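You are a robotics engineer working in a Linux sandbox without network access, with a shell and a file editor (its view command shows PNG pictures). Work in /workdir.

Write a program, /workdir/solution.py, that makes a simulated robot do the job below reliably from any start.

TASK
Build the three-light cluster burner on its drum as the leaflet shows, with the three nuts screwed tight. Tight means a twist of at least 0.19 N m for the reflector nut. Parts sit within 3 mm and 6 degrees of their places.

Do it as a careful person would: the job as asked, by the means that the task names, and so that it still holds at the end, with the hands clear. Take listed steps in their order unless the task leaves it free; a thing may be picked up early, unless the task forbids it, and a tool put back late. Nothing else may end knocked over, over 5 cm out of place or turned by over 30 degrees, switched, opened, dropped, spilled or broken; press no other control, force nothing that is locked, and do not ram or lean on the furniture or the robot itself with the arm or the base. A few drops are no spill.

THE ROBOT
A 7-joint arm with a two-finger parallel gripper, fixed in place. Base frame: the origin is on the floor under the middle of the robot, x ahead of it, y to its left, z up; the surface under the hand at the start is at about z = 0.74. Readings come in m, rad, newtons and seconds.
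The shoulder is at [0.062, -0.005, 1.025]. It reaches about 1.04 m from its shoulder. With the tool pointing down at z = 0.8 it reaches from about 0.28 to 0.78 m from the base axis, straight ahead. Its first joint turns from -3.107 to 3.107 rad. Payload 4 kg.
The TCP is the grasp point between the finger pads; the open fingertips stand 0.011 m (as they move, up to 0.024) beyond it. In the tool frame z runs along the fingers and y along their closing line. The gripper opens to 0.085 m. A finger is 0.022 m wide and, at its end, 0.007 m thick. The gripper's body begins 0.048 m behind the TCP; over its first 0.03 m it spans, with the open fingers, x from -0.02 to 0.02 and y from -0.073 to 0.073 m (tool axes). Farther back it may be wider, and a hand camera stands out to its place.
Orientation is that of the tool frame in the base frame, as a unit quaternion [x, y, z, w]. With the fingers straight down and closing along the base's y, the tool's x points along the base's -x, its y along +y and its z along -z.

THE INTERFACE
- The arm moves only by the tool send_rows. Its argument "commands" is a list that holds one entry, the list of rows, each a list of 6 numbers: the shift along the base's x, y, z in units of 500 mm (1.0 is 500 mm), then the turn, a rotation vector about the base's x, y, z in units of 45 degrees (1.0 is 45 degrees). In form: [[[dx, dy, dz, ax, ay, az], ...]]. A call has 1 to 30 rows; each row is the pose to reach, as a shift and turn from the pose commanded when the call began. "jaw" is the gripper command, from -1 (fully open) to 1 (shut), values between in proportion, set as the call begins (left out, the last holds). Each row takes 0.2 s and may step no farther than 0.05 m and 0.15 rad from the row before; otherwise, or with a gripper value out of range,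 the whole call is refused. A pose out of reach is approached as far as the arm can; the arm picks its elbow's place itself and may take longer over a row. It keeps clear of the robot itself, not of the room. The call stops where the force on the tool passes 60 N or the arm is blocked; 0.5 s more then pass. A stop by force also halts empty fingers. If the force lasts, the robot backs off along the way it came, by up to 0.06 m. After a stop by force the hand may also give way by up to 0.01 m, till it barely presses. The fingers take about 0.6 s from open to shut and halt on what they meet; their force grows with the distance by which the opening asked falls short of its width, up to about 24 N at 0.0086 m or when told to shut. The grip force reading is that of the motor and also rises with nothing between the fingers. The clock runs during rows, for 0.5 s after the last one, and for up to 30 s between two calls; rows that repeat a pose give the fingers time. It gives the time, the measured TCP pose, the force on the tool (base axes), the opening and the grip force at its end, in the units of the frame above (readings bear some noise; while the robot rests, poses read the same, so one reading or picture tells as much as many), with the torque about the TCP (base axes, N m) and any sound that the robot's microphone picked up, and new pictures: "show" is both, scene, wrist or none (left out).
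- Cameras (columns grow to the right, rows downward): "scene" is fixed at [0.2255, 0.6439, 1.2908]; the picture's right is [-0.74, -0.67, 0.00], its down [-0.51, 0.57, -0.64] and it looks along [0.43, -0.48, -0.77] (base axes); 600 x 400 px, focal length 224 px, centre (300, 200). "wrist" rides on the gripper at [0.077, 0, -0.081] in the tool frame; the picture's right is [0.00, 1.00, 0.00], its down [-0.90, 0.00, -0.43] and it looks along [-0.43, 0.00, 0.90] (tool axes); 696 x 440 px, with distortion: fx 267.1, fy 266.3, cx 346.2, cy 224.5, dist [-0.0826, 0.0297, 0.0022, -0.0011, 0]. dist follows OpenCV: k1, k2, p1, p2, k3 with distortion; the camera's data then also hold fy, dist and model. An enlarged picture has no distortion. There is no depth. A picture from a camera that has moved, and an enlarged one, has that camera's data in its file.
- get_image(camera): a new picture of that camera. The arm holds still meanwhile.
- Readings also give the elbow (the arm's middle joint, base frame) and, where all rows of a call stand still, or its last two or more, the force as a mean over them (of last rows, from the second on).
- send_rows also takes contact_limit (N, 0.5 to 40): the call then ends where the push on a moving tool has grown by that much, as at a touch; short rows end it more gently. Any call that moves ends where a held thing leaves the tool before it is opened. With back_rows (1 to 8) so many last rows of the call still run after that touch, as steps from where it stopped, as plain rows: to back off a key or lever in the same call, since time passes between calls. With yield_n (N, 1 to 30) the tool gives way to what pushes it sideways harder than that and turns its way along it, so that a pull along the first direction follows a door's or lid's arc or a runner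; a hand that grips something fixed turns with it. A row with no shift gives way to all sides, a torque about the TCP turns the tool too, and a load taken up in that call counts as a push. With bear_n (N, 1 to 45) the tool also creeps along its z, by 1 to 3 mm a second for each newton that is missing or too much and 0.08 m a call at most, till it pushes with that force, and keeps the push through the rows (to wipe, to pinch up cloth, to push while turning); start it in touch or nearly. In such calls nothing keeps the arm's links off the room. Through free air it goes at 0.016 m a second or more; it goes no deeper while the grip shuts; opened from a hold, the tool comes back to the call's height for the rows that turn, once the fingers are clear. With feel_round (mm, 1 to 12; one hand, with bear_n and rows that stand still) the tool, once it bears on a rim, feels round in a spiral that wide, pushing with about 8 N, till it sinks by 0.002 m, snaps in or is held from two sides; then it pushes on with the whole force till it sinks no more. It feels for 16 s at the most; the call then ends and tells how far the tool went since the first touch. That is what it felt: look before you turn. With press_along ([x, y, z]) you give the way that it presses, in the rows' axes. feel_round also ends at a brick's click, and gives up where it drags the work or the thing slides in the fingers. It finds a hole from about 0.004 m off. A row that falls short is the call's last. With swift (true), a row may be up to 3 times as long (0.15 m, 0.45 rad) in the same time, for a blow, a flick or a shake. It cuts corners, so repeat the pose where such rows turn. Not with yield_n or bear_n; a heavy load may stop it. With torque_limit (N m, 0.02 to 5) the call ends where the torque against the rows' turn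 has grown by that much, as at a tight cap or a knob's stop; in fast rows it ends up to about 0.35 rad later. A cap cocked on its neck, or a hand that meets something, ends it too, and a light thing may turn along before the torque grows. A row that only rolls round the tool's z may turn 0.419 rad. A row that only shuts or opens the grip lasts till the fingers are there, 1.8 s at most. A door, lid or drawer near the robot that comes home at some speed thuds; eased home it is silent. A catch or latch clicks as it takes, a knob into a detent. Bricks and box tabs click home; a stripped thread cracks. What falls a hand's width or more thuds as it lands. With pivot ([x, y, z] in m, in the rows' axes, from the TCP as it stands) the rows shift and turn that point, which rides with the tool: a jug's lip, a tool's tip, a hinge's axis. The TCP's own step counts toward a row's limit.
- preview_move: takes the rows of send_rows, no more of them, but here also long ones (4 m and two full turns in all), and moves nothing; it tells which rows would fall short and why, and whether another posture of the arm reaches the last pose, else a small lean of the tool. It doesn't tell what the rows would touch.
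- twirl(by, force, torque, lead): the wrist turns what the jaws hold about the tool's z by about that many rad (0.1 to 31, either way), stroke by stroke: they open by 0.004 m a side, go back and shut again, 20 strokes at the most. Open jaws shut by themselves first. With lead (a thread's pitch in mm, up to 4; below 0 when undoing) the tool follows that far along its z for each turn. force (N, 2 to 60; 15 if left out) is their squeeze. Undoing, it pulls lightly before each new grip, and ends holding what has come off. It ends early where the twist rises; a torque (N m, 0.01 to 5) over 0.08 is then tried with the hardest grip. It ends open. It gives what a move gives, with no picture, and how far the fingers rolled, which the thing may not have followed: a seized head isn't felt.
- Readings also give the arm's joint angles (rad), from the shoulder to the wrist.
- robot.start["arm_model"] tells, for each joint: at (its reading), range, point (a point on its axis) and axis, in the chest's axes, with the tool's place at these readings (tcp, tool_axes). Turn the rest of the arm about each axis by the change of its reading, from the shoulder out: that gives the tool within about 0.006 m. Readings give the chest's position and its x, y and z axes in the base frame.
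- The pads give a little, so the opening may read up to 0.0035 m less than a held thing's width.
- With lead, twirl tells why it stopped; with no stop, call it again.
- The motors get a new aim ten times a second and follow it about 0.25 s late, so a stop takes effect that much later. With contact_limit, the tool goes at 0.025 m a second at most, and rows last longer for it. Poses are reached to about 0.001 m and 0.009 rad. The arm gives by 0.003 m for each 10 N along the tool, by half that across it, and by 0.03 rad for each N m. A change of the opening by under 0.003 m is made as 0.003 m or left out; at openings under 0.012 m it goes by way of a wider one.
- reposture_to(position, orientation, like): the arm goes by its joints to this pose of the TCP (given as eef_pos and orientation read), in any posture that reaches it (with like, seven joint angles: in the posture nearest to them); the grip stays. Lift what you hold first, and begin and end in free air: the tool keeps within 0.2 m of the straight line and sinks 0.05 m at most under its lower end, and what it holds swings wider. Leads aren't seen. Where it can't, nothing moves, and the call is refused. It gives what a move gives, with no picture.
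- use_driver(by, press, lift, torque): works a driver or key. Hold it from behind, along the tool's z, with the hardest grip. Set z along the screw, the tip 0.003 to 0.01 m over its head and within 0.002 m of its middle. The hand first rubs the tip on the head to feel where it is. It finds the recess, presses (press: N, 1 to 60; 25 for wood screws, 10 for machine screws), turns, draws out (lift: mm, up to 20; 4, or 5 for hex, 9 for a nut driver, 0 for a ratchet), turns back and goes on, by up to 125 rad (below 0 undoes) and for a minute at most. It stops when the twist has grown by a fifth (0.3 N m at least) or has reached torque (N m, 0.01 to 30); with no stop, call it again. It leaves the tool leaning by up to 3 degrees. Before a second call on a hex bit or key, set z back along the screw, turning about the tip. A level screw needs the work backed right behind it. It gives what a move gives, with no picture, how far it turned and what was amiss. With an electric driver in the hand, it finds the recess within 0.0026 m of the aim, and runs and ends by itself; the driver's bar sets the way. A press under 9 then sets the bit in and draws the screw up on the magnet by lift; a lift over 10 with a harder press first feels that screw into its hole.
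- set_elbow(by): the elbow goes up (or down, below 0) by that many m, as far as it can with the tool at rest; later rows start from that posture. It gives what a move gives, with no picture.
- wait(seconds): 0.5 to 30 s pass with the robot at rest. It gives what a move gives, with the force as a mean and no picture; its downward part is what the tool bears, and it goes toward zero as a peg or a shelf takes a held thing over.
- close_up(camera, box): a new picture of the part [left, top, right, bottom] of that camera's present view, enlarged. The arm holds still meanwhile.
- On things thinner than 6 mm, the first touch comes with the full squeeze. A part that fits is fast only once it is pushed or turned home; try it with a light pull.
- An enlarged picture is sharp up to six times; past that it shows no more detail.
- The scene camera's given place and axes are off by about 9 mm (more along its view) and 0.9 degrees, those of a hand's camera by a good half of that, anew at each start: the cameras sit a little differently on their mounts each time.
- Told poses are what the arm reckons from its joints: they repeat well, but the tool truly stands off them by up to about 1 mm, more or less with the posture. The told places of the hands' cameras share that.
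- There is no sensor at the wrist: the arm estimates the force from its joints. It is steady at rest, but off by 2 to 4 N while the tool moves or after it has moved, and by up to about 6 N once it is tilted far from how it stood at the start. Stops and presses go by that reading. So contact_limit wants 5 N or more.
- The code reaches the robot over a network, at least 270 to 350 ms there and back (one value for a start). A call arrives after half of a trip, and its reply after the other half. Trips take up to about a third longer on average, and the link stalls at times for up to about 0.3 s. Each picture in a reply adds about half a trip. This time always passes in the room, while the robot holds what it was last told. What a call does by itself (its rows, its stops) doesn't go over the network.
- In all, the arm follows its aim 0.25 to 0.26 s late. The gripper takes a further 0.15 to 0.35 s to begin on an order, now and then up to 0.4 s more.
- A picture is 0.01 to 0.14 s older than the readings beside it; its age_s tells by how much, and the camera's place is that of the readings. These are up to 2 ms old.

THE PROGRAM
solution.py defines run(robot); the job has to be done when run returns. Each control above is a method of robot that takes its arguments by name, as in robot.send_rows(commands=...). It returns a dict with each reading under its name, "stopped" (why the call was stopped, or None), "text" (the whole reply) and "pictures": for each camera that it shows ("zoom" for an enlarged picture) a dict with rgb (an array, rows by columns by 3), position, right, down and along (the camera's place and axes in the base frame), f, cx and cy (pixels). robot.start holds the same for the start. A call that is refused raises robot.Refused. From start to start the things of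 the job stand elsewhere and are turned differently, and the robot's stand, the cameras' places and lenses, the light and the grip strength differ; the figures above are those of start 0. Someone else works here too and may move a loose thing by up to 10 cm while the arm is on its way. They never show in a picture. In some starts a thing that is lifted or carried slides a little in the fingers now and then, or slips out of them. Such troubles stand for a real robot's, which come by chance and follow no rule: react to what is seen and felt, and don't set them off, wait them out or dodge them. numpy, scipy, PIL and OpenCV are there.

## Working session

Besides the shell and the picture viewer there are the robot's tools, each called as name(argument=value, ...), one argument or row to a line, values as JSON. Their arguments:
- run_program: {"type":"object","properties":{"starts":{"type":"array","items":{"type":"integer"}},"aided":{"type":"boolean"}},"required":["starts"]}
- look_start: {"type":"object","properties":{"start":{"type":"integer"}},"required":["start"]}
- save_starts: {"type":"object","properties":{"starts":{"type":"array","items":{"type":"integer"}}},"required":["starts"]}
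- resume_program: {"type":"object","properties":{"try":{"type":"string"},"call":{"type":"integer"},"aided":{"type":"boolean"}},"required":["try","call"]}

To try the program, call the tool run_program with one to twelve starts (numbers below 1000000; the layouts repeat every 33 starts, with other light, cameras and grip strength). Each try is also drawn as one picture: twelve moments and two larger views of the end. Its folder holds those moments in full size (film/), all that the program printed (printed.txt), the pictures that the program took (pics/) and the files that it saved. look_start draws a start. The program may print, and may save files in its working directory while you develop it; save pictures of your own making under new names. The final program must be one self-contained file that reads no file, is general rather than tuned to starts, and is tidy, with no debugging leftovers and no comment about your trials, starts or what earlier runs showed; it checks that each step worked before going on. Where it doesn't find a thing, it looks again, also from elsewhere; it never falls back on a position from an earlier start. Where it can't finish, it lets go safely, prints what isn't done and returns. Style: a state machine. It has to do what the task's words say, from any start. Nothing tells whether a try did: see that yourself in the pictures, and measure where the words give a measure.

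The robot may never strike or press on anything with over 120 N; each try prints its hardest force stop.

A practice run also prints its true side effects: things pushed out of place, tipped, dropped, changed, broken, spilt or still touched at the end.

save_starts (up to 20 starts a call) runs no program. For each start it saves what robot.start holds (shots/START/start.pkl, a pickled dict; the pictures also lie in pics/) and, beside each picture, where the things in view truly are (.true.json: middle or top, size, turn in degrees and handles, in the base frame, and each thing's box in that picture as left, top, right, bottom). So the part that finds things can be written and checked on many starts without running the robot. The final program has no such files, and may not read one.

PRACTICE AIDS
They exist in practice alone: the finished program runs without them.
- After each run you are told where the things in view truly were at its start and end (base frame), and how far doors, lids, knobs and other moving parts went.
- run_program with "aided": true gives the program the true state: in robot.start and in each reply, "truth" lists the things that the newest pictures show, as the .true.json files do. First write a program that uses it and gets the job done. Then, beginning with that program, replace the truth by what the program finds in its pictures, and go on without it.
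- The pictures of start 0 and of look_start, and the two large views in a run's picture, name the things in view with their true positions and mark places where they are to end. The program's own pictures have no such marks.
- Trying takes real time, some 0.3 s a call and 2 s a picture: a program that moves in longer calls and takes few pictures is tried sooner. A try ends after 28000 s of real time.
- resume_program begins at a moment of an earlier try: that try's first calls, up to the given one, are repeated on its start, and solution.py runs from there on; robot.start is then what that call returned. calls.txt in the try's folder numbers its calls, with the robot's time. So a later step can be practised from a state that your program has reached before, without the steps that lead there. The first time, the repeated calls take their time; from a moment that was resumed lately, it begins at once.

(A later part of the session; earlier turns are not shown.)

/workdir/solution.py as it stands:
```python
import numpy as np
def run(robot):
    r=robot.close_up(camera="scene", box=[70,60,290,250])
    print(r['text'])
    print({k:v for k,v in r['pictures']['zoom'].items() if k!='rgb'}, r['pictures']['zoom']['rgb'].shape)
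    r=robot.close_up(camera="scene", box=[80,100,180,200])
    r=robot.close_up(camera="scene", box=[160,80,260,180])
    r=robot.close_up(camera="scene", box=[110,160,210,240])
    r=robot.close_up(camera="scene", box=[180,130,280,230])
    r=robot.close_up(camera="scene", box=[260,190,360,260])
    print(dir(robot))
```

run_program(
  starts=[0],
  aided=true,
)

```text
start 0: the program ran to its end; ended at 3 s after 6 calls; force stops 0; side effects: none; picture: runs/004_start0/film.png
truly, at the start (base frame, m): cluster drum middle [0.461, 0.368, 0.78], turned -86.0 degrees; spacer sleeve middle [0.341, 0.652, 0.76], turned -16.0 degrees; clay nozzle middle [0.371, 0.165, 0.766], turned -2.0 degrees; round mantle middle [0.456, 0.18, 0.77], turned 107.0 degrees; spacer sleeve middle [0.381, 0.612, 0.76], turned -151.0 degrees; clay nozzle middle [0.317, -0.005, 0.766], turned -147.0 degrees; round mantle middle [0.309, 0.213, 0.77], turned 124.0 degrees; spacer sleeve middle [0.379, 0.573, 0.76], turned -175.0 degrees; clay nozzle middle [0.404, 0.019, 0.766], turned 126.0 degrees; round mantle middle [0.569, -0.107, 0.753], turned -108.0 degrees; enamel reflector middle [0.512, 0.579, 0.762], turned 5.0 degrees; pilot tube middle [0.483, 0.737, 0.797], turned -86.0 degrees; reflector nut middle [0.355, 0.2, 0.756], turned -90.0 degrees; reflector nut middle [0.328, 0.137, 0.756], turned 102.0 degrees; reflector nut middle [0.539, 0.225, 0.756], turned 112.0 degrees; cluster burner parts board middle [0.445, 0.12, 0.745], turned -90.0 degrees
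truly, at the end (base frame, m): cluster drum middle [0.461, 0.368, 0.78], turned -86.0 degrees; spacer sleeve middle [0.341, 0.652, 0.76], turned -16.0 degrees; clay nozzle middle [0.371, 0.165, 0.766], turned -2.0 degrees; round mantle middle [0.456, 0.18, 0.77], turned 107.0 degrees; spacer sleeve middle [0.381, 0.612, 0.76], turned -151.0 degrees; clay nozzle middle [0.317, -0.005, 0.766], turned -147.0 degrees; round mantle middle [0.309, 0.213, 0.77], turned 124.0 degrees; spacer sleeve middle [0.379, 0.573, 0.76], turned -175.0 degrees; clay nozzle middle [0.404, 0.019, 0.766], turned 126.0 degrees; round mantle middle [0.569, -0.107, 0.753], turned -108.0 degrees; enamel reflector middle [0.512, 0.579, 0.762], turned 5.0 degrees; pilot tube middle [0.483, 0.737, 0.797], turned -86.0 degrees; reflector nut middle [0.355, 0.2, 0.756], turned -90.0 degrees; reflector nut middle [0.328, 0.137, 0.756], turned 102.0 degrees; reflector nut middle [0.539, 0.225, 0.756], turned 112.0 degrees; cluster burner parts board middle [0.445, 0.12, 0.745], turned -90.0 degrees
2.10 times; it has an f, cx and cy of its own
{'position': array([0.2255, 0.6439, 1.2908]), 'right': array([-0.7412, -0.6713,  0.    ]), 'down': array([-0.5147,  0.5683, -0.642 ]), 'along': array([ 0.431 , -0.4759, -0.7667]), 'f': 471.3, 'cx': 552.6, 'cy': 294.7, 'age_s': 0.097} (400, 600, 3)
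['Refused', '__class__', '__copy__', '__deepcopy__', '__delattr__', '__dict__', '__dir__', '__doc__', '__eq__', '__firstlineno__', '__format__', '__ge__', '__getattr__', '__getattribute__', '__getstate__', '__gt__', '__hash__', '__init__', '__init_subclass__', '__le__', '__lt__', '__module__', '__ne__', '__new__', '__reduce__', '__reduce_ex__', '__repr__', '__setattr__', '__sizeof__', '__static_attributes__', '__str__', '__subclasshook__', '__weakref__', '_answer', '_n', 'start']
```

```bash
cd /workdir; ls -R runs/004_start0; cat runs/004_start0/calls.txt; python3 -c "
import cv2,glob,numpy as np
fs=sorted(glob.glob('runs/004_start0/pics/*zoom*.png'))
print(fs)
im=[cv2.imread(f) for f in fs]
cv2.imwrite('m.png',np.vstack([np.hstack(im[0:2]),np.hstack(im[2:4]),np.hstack(im[4:6])]))
"
```

```text
runs/004_start0:
calls.txt
film
film.png
pics
printed.txt
solution.py

runs/004_start0/film:
00_0s.png
01_0s.png
02_0s.png
03_0s.png
04_0s.png
05_0s.png
06_3s.png
07_3s.png
08_3s.png
09_3s.png
10_3s.png
11_3s.png

runs/004_start0/pics:
000_scene.json
000_scene.png
000_wrist.json
000_wrist.png
001_zoom.json
001_zoom.png
002_zoom.json
002_zoom.png
003_zoom.json
003_zoom.png
004_zoom.json
004_zoom.png
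005_zoom.json
005_zoom.png
006_zoom.json
006_zoom.png
1 0.2 s close_up
2 0.6 s close_up
3 1.0 s close_up
4 1.4 s close_up
5 1.9 s close_up
6 2.3 s close_up
['runs/004_start0/pics/001_zoom.png', 'runs/004_start0/pics/002_zoom.png', 'runs/004_start0/pics/003_zoom.png', 'runs/004_start0/pics/004_zoom.png', 'runs/004_start0/pics/005_zoom.png', 'runs/004_start0/pics/006_zoom.png']
```

View /workdir/m.png

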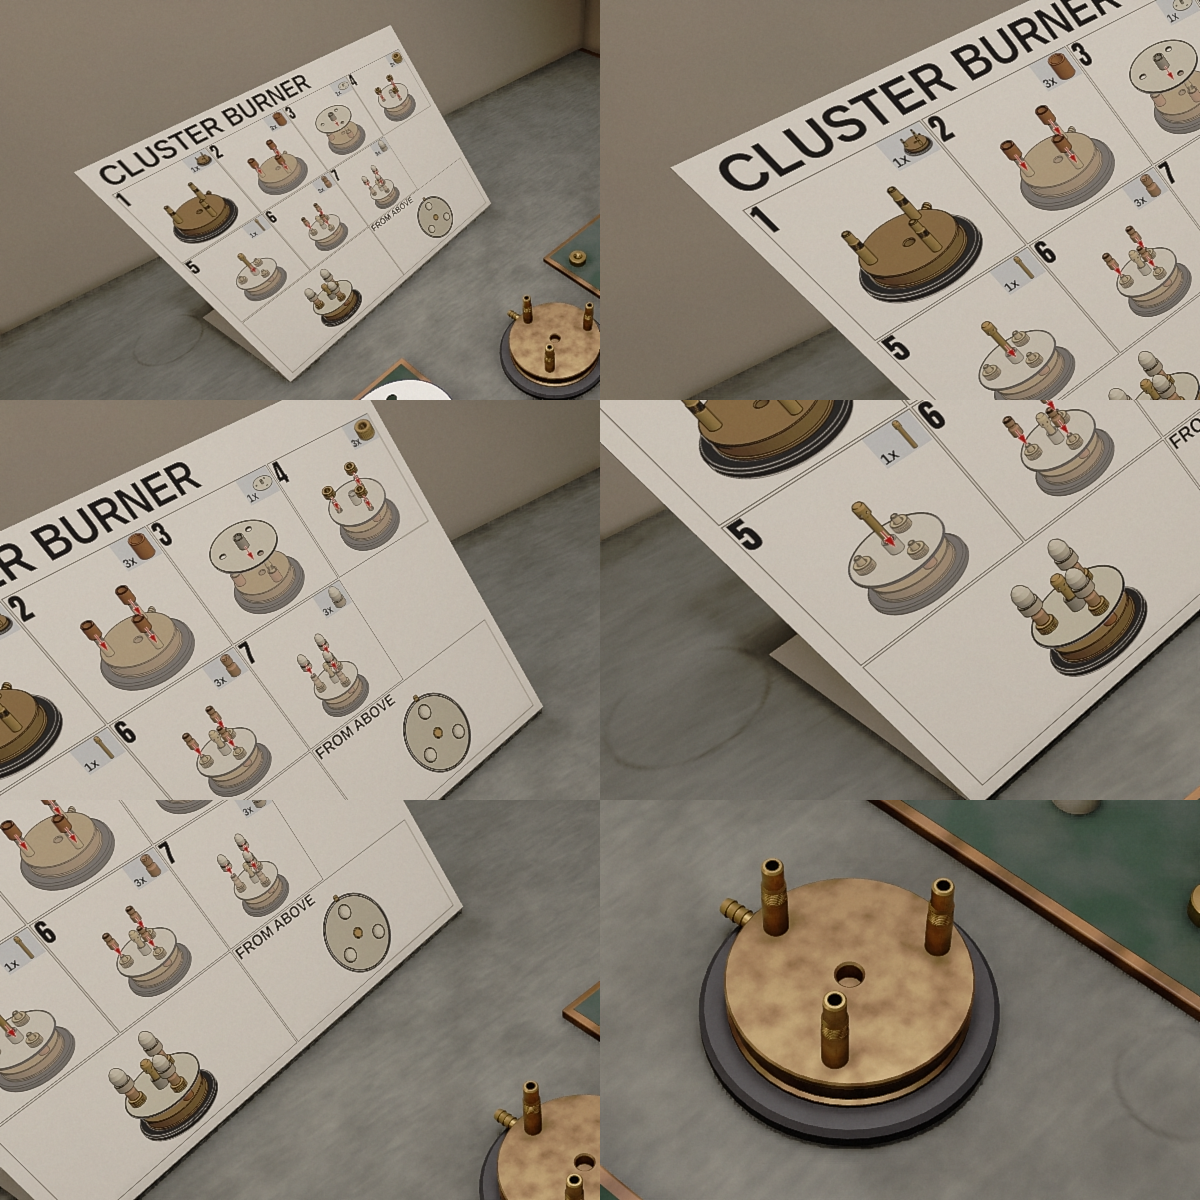

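```bash
cd /workdir; mkdir -p dev; cat > dev/lib0.py <<'E'
import numpy as np, cv2, pickle, time
from scipy.spatial.transform import Rotation as Rot
def down(yaw=0.0, pitch=0.0):
    R0=np.array([[-1,0,0],[0,1,0],[0,0,-1.]])
    return Rot.from_euler('z',yaw).as_matrix()@Rot.from_euler('y',pitch).as_matrix()@R0
class Arm:
    def __init__(s,robot):
        s.r=robot; s.last=robot.start; s.sync(); s.n=0; s.log=[]
    def sync(s):
        s.p=np.array(s.last['eef_pos'],float); s.R=Rot.from_quat(s.last['orientation']).as_matrix()
    def pos(s): return np.array(s.last['eef_pos'])
    def rot(s): return Rot.from_quat(s.last['orientation']).as_matrix()
    def rows(s,poses,**kw):
        rows=[list((p-s.p)/0.5)+list(Rot.from_matrix(R@s.R.T).as_rotvec()/(np.pi/4)) for p,R in poses]
        r=s.r.send_rows(commands=[[[float(x) for x in w] for w in rows]],**kw)
        s.last=r
        if r['stopped']: print('STOP',r['stopped']); s.sync()
        else: s.p,s.R=np.array(poses[-1][0],float),poses[-1][1]
        return r
    def move(s,p,R=None,step=0.04,astep=0.14,hold=0,**kw):
        p=np.array(p,float); R=s.R if R is None else R
        rv=Rot.from_matrix(R@s.R.T).as_rotvec()
        n=int(max(1,np.ceil(np.linalg.norm(p-s.p)/step),np.ceil(np.linalg.norm(rv)/astep)))
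        poses=[(s.p+(p-s.p)*i/n,Rot.from_rotvec(rv*i/n).as_matrix()@s.R) for i in range(1,n+1)]+[(p,R)]*hold
        while poses:
            r=s.rows(poses[:30],**kw); poses=poses[30:]
            if r['stopped']: break
        return r
    def zoom(s,P,half,tag=''):
        c=s.cam()
        u,v=project(c,P)
        hw,hh=half*696/440,half
        u=min(max(u,hw),696-hw); v=min(max(v,hh),440-hh)
        r=s.r.close_up(camera='wrist',box=[float(u-hw),float(v-hh),float(u+hw),float(v+hh)])
        return r['pictures']['zoom']
    def cam(s):
        R=s.rot();p=s.pos()
        return dict(position=p+R@np.array([0.077,0,-0.081]),right=R@np.array([0,1,0.]),down=R@np.array([-0.9009,0,-0.434]),along=R@np.array([-0.434,0,0.9009]),f=267.1,cx=346.2,cy=224.5)
def project(c,P):
    d=np.array(P)-c['position']
    return c['cx']+c['f']*(d@c['right'])/(d@c['along']), c['cy']+c['f']*(d@c['down'])/(d@c['along'])
E
cat dev/lib0.py > solution.py; cat >> solution.py <<'E'
def run(robot):
    a=Arm(robot)
    T=robot.start['truth']
    print(type(T), T if not isinstance(T,list) else T[0])
    def get(n): return [np.array(t['centre']) for t in T if t['name']==n]
    def view(P,yaw,pitch,dist,half):
        R=down(yaw,pitch)
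        along=R@np.array([-0.434,0,0.9009])
        c=P-along*dist
        p=c-R@np.array([0.077,0,-0.081])
        a.move([a.p[0],a.p[1],0.95])
        a.move([p[0],p[1],0.95],R)
        r=a.move(p,R,hold=2)
        print(p,r['text'])
        a.zoom(P,half)
    # leaflet
    R=down(0.3,-0.5)
    r=a.move([0.52,0.40,1.0],R,hold=2,show='wrist'); print(r['text'])
    for b in ([150,0,550,250],[200,60,400,190],[350,60,550,190]):
        robot.close_up(camera='wrist',box=b)
    d=get('cluster drum')[0]
    view(d,0.6,0,0.25,110)
    view(d+[0,0,0.01],0.6,-0.6,0.25,90)
    view(get('enamel reflector')[0],0.8,0,0.25,100)
    view(get('enamel reflector')[0],0.8,-0.6,0.25,80)
    view(get('pilot tube')[0],0.9,-0.6,0.25,70)
    view(get('spacer sleeve')[1],0.9,-0.4,0.2,40)
    view(get('clay nozzle')[2],0.2,-0.5,0.2,40)
    view(get('clay nozzle')[2],0.2,0.3,0.2,40)
    view(get('round mantle')[0],0.2,-0.5,0.2,45)
    view(get('round mantle')[2],0.0,0,0.2,45)
    view(get('round mantle')[2],-1.0,-0.4,0.2,45)
    view(get('reflector nut')[2],0.2,-0.5,0.2,40)
    view(get('reflector nut')[2],0.2,0.3,0.2,40)
E
```

```text
(no output)
```

run_program(
  starts=[0],
  aided=true,
)

```text
start 0: the program ran to its end; ended at 87 s after 56 calls; force stops 0; side effects: none; picture: runs/005_start0/film.png
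truly, at the start (base frame, m): cluster drum middle [0.461, 0.368, 0.78], turned -86.0 degrees; spacer sleeve middle [0.341, 0.652, 0.76], turned -16.0 degrees; clay nozzle middle [0.371, 0.165, 0.766], turned -2.0 degrees; round mantle middle [0.456, 0.18, 0.77], turned 107.0 degrees; spacer sleeve middle [0.381, 0.612, 0.76], turned -151.0 degrees; clay nozzle middle [0.317, -0.005, 0.766], turned -147.0 degrees; round mantle middle [0.309, 0.213, 0.77], turned 124.0 degrees; spacer sleeve middle [0.379, 0.573, 0.76], turned -175.0 degrees; clay nozzle middle [0.404, 0.019, 0.766], turned 126.0 degrees; round mantle middle [0.569, -0.107, 0.753], turned -108.0 degrees; enamel reflector middle [0.512, 0.579, 0.762], turned 5.0 degrees; pilot tube middle [0.483, 0.737, 0.797], turned -86.0 degrees; reflector nut middle [0.355, 0.2, 0.756], turned -90.0 degrees; reflector nut middle [0.328, 0.137, 0.756], turned 102.0 degrees; reflector nut middle [0.539, 0.225, 0.756], turned 112.0 degrees; cluster burner parts board middle [0.445, 0.12, 0.745], turned -90.0 degrees
truly, at the end (base frame, m): cluster drum middle [0.461, 0.368, 0.78], turned -86.0 degrees; spacer sleeve middle [0.341, 0.652, 0.76], turned -16.0 degrees; clay nozzle middle [0.371, 0.165, 0.766], turned -2.0 degrees; round mantle middle [0.456, 0.18, 0.77], turned 107.0 degrees; spacer sleeve middle [0.381, 0.612, 0.76], turned -151.0 degrees; clay nozzle middle [0.317, -0.005, 0.766], turned -147.0 degrees; round mantle middle [0.309, 0.213, 0.77], turned 124.0 degrees; spacer sleeve middle [0.379, 0.573, 0.76], turned -175.0 degrees; clay nozzle middle [0.404, 0.019, 0.766], turned 126.0 degrees; round mantle middle [0.569, -0.107, 0.753], turned -108.0 degrees; enamel reflector middle [0.512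, 0.579, 0.762], turned 5.0 degrees; pilot tube middle [0.483, 0.737, 0.797], turned -86.0 degrees; reflector nut middle [0.355, 0.2, 0.756], turned -90.0 degrees; reflector nut middle [0.328, 0.137, 0.756], turned 102.0 degrees; reflector nut middle [0.539, 0.225, 0.756], turned 112.0 degrees; cluster burner parts board middle [0.445, 0.12, 0.745], turned -90.0 degrees
0.0, 1.0]]
[0.40096952 0.16884477 0.85234027] time: 57.5
eef_pos: [0.3973, 0.2607, 0.954]
orientation: [-0.155, 0.956, 0.039, 0.246]
force: [-1.1, 1.2, -0.5]
mean force: [-0.5, 1.03, -1.45]
moment: [-0.2, 0.03, -0.06]
opening: 0.0851
grasp_force: 0.1
joint angles: [1.812, 1.108, 2.059, 2.211, -1.302, 1.314, -2.243]
elbow: [-0.0158, 0.3719, 1.2072]
joints allow a turn about the tool's z of: [0.873, -1.396]
chest position: [-0.0001, -0.0, 1.0249]
chest axes: [[1.0, 0.0, 0.0], [0.0, 1.0, 0.0], [0.0, 0.0, 1.0]]
[ 0.5592  -0.107    0.85218] time: 63.8
eef_pos: [0.5555, -0.0142, 0.9533]
orientation: [-0.053, 0.998, 0.027, 0.001]
force: [0.6, -1.2, -0.2]
mean force: [0.61, -1.01, -0.65]
moment: [0.14, 0.26, 0.14]
opening: 0.0851
grasp_force: 0.1
joint angles: [0.648, 0.944, 1.522, 1.497, -0.979, 1.616, -2.201]
elbow: [0.342, 0.199, 1.2661]
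joints allow a turn about the tool's z of: [1.047, -6.283]
chest position: [-0.0001, -0.0, 1.0249]
chest axes: [[1.0, 0.0, 0.0], [0.0, 1.0, 0.0], [0.0, 0.0, 1.0]]
[ 0.54325518 -0.06690483  0.84053453] time: 71.5
eef_pos: [0.5396, 0.0254, 0.9425]
orientation: [0.419, 0.885, -0.082, 0.183]
force: [-0.2, 0.3, -0.5]
mean force: [-0.09, 0.15, -1.15]
moment: [0.0, 0.1, 0.08]
opening: 0.0851
grasp_force: 0.1
joint angles: [0.958, 1.496, 2.234, 1.827, -1.337, 1.78, -3.06]
elbow: [0.3151, 0.334, 1.051]
joints allow a turn about the tool's z of: [0.0, -6.283]
chest position: [-0.0001, -0.0, 1.0249]
chest axes: [[1.0, 0.0, 0.0], [0.0, 1.0, 0.0], [0.0, 0.0, 1.0]]
[0.48396952 0.21384477 0.83834027] time: 78.6
eef_pos: [0.4803, 0.3067, 0.9393]
orientation: [-0.156, 0.956, 0.038, 0.245]
force: [0.1, 0.5, -0.9]
mean force: [0.19, 0.13, -1.79]
moment: [0.0, 0.04, -0.02]
opening: 0.0851
grasp_force: 0.1
joint angles: [1.546, 1.361, 2.065, 1.967, -1.538, 1.585, -2.34]
elbow: [0.085, 0.4119, 1.1068]
joints allow a turn about the tool's z of: [0.698, -5.411]
chest position: [-0.0001, -0.0, 1.0249]
chest axes: [[1.0, 0.0, 0.0], [0.0, 1.0, 0.0], [0.0, 0.0, 1.0]]
[0.55854978 0.22896294 0.85364637] time: 86.1
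eef_pos: [0.5419, 0.3192, 0.9547]
orientation: [-0.15, 0.985, 0.024, -0.083]
force: [0.6, 0.7, 1.0]
mean force: [0.68, 0.45, 0.75]
moment: [-0.12, 0.36, 0.27]
opening: 0.0851
grasp_force: 0.1
joint angles: [0.941, 1.028, 1.251, 0.937, -0.99, 1.829, -2.909]
elbow: [0.2819, 0.288, 1.2371]
joints allow a turn about the tool's z of: [0.175, -6.283]
chest position: [-0.0001, -0.0, 1.0249]
chest axes: [[1.0, 0.0, 0.0], [0.0, 1.0, 0.0], [0.0, 0.0, 1.0]]
```

```bash
cd /workdir; head -c 5000 runs/005_start0/printed.txt; cat runs/005_start0/calls.txt | head -20
```

```text
<class 'list'> {'name': 'cluster drum', 'centre': [0.461, 0.368, 0.78], 'size': [0.148, 0.155, 0.081], 'yaw': -86.0, 'tilt': 0, 'foot_top_z': [0.74, 0.821]}
time: 3.5
eef_pos: [0.5201, 0.4001, 0.9997]
orientation: [-0.143, 0.959, 0.039, 0.243]
force: [-0.8, 0.4, -2.5]
mean force: [-0.48, 1.17, -2.67]
moment: [0.03, -0.28, -0.01]
opening: 0.0851
grasp_force: 0.1
joint angles: [1.553, 0.766, 1.325, 1.548, -0.824, 0.925, -2.991]
elbow: [0.075, 0.2959, 1.324]
joints allow a turn about the tool's z of: [0.175, -6.283]
chest position: [-0.0001, -0.0, 1.0249]
chest axes: [[1.0, 0.0, 0.0], [0.0, 1.0, 0.0], [0.0, 0.0, 1.0]]
[0.43500193 0.35021376 0.924225  ] time: 9.4
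eef_pos: [0.4348, 0.3499, 0.9243]
orientation: [-0.293, 0.956, 0.0, 0.0]
force: [0.7, -0.2, 0.6]
mean force: [0.52, -0.11, -0.07]
moment: [-0.04, 0.21, 0.18]
opening: 0.0851
grasp_force: 0.0
joint angles: [1.335, 0.78, 1.087, 1.48, -0.702, 1.306, -2.73]
elbow: [0.1381, 0.29, 1.32]
joints allow a turn about the tool's z of: [0.524, -6.283]
chest position: [-0.0001, -0.0, 1.0249]
chest axes: [[1.0, 0.0, 0.0], [0.0, 1.0, 0.0], [0.0, 0.0, 1.0]]
[0.3723312  0.30733841 0.89124779] time: 15.8
eef_pos: [0.3724, 0.3064, 0.8915]
orientation: [-0.284, 0.912, 0.087, 0.283]
force: [0.1, -0.2, -2.2]
mean force: [-0.22, -0.09, -2.39]
moment: [-0.03, -0.1, 0.17]
opening: 0.0851
grasp_force: 0.1
joint angles: [1.836, 1.208, 1.909, 2.4, -1.66, 1.328, -1.836]
elbow: [-0.0301, 0.385, 1.168]
joints allow a turn about the tool's z of: [1.222, -4.887]
chest position: [-0.0001, -0.0, 1.0249]
chest axes: [[1.0, 0.0, 0.0], [0.0, 1.0, 0.0], [0.0, 0.0, 1.0]]
[0.49005374 0.55640328 0.906225  ] time: 22.1
eef_pos: [0.4858, 0.5474, 0.9061]
orientation: [-0.385, 0.923, 0.003, 0.009]
force: [0.0, 0.8, 0.0]
mean force: [0.09, 0.99, -0.05]
moment: [-0.23, 0.19, -0.04]
opening: 0.0851
grasp_force: 0.0
joint angles: [1.159, 1.279, 1.599, 0.524, -1.447, 1.815, -2.967]
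elbow: [0.2331, 0.3659, 1.14]
joints allow a turn about the tool's z of: [0.0, -5.934]
chest position: [-0.0001, -0.0, 1.0249]
chest axes: [[1.0, 0.0, 0.0], [0.0, 1.0, 0.0], [0.0, 0.0, 1.0]]
[0.43715027 0.50193183 0.86324779] time: 27.9
eef_pos: [0.4332, 0.4927, 0.8628]
orientation: [-0.368, 0.879, 0.121, 0.28]
force: [1.3, -0.6, -2.5]
mean force: [0.71, -0.44, -2.59]
moment: [0.16, 0.18, 0.19]
opening: 0.0851
grasp_force: 0.0
joint angles: [1.752, 1.388, 1.719, 1.885, -1.868, 1.3, -2.143]
elbow: [-0.0021, 0.4099, 1.0949]
joints allow a turn about the tool's z of: [1.047, -5.585]
chest position: [-0.0001, -0.0, 1.0249]
chest axes: [[1.0, 0.0, 0.0], [0.0, 1.0, 0.0], [0.0, 0.0, 1.0]]
[0.41621818 0.65284434 0.89824779] time: 33.1
eef_pos: [0.4121, 0.6439, 0.8979]
orientation: [-0.411, 0.859, 0.133, 0.275]
force: [-0.3, 1.0, -2.0]
mean force: [-0.4, 0.89, -2.09]
moment: [-0.03, -0.07, -0.12]
opening: 0.0851
grasp_force: 0.1
joint angles: [1.738, 1.388, 1.738, 1.412, -1.768, 1.248, -2.522]
elbow: [0.0041, 0.4109, 1.0951]
joints allow a turn about the tool's z of: [0.524, -6.283]
chest position: [-0.0001, -0.0, 1.0249]
chest axes: [[1.0, 0.0, 0.0], [0.0, 1.0, 0.0], [0.0, 0.0, 1.0]]
[0.35138096 0.57467533 0.84753453] time: 37.9
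eef_pos: [0.3472, 0.5651, 0.8468]
orientation: [-0.423, 0.882, 0.091, 0.189]
force: [0.1, 0.6, -0.2]
mean force: [0.01, 0.81, -1.07]
moment: [-0.11, 0.24, -0.01]
opening: 0.0851
grasp_force: 0.1
joint angles: [1.841, 1.393, 1.716, 1.618, -1.656, 1.381, -2.436]
elbow: [-0.0379, 0.4039, 1.0931]
joints allow a turn about the tool's z of: [0.524, -5.76]
chest position: [-0.0001, -0.0, 1.0249]
chest axes: [[1.0, 0.0, 0.0], [0.0, 1.0, 0.0], [0.0, 0.0, 1.0]]
[0.34896952 0.00784477 0.84834027] time: 45.2
eef_pos: [0.3453, 0.101, 0.9497]
orientation: [-0.156, 0.957, 0.038, 0.243]
force: [-1.0, 1.3, -1.3]
moment: [-0.07, -0.08, -0.28]
opening: 0.0851
grasp_force: 0.2
joint angles: [1.203, 1.222, 2.606, 2.525, -1.002, 1.916, -1.318]
elbow: [0.2191, 0.3639, 1.165]
out of reach, approached as far as the arm can: row 1 (row 1: joint 4 at its end (1 is at the shoulder); short by 0.034 m and 0.0 rad)
joints allow a turn about the tool's z of: [0.524, -4.712]
chest position: [-0.0001, -0.0, 1.0249]
chest axes: [[1.0, 0.0, 0.0], [0.0, 1.0, 0.0], [0.0, 0.0, 1.0]]
[0.42354978 0.02296294 0.86364637] time: 51.1
eef_pos: [0.42, 0.1156, 0.9652]
orientation: [-0.146, 0.978, 0.021, -0.15]
force: [-1.1, 0.7, 1.5]
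mean force: [-0.48, 0.63, 0.83]
moment: [-0.13, 0.15, 0.23]
opening: 0.0851
grasp_force: 0.0
joint angles: [1.005, 0.813, 1.41, 1.606, -0.667, 1.698, -2.367]
elbow: [0.2349, 0.2561, 1.3091]
joints allow a turn about the tool's z of: [0.873, -6.283]
chest position: [-0.0001, -0.0, 1.0249]
chest axes: [[1.0, 0.0, 0.0], [0.0, 1.0, 0.0], [0.0, 0.0, 1.0]]
[0.40096952 0.16884477 0.85234027] time: 57.5
eef_pos: [0.3973, 0.2607, 0.954]
orientation: [-0.155, 0.956, 0.039, 0.246]
force: [-1.1, 1.2, -0.5]
mean force: [-0.5, 1.03, -1.45]
moment: [-0.2, 0.03, -0.06]
opening: 0.0851
grasp_force: 0.1
joint angles: [1.812, 1.108, 2.059, 2.2111 3.5 s send_rows
2 3.9 s close_up
3 4.3 s close_up
4 4.8 s close_up
5 6.1 s send_rows
6 7.9 s send_rows
7 9.4 s send_rows
8 9.7 s close_up
9 10.8 s send_rows
10 14.2 s send_rows
11 15.8 s send_rows
12 16.2 s close_up
13 17.5 s send_rows
14 20.5 s send_rows
15 22.1 s send_rows
16 22.4 s close_up
17 23.8 s send_rows
18 26.0 s send_rows
19 27.9 s send_rows
20 28.2 s close_up
```

View /workdir/runs/005_start0/film.png

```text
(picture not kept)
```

```bash
cd /workdir; cat > dev/mont.py <<'E'
import cv2,glob,sys,numpy as np
def mont(fs,cols,out='m.png',scale=1.0):
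    im=[cv2.imread(f) if isinstance(f,str) else f for f in fs]
    h=max(i.shape[0] for i in im); w=max(i.shape[1] for i in im)
    rows=(len(im)+cols-1)//cols
    M=np.zeros((rows*h,cols*w,3),np.uint8)
    for k,i in enumerate(im):
        M[k//cols*h:k//cols*h+i.shape[0],k%cols*w:k%cols*w+i.shape[1]]=i
        if isinstance(fs[k],str): cv2.putText(M,fs[k].split('/')[-1],(k%cols*w+5,k//cols*h+18),0,0.6,(0,255,255),1)
    if scale!=1: M=cv2.resize(M,None,fx=scale,fy=scale,interpolation=cv2.INTER_AREA)
    cv2.imwrite(out,M)
if __name__=='__main__':
    mont(sys.argv[4:],int(sys.argv[2]),sys.argv[1],float(sys.argv[3]))
E
ls runs/005_start0/pics/*.png; fs=(runs/005_start0/pics/*zoom.png); python3 dev/mont.py m.png 2 1 ${fs[@]:0:5} runs/005_start0/pics/001_wrist.png;  python3 dev/mont.py m2.png 2 1 ${fs[@]:5:4}
```

```text
runs/005_start0/pics/000_scene.png
runs/005_start0/pics/000_wrist.png
runs/005_start0/pics/001_wrist.png
runs/005_start0/pics/002_zoom.png
runs/005_start0/pics/003_zoom.png
runs/005_start0/pics/004_zoom.png
runs/005_start0/pics/009_zoom.png
runs/005_start0/pics/014_zoom.png
runs/005_start0/pics/019_zoom.png
runs/005_start0/pics/024_zoom.png
runs/005_start0/pics/029_zoom.png
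runs/005_start0/pics/034_zoom.png
runs/005_start0/pics/039_zoom.png
runs/005_start0/pics/044_zoom.png
runs/005_start0/pics/049_zoom.png
runs/005_start0/pics/054_zoom.png
runs/005_start0/pics/059_zoom.png
runs/005_start0/pics/064_zoom.png
runs/005_start0/pics/069_zoom.png
```

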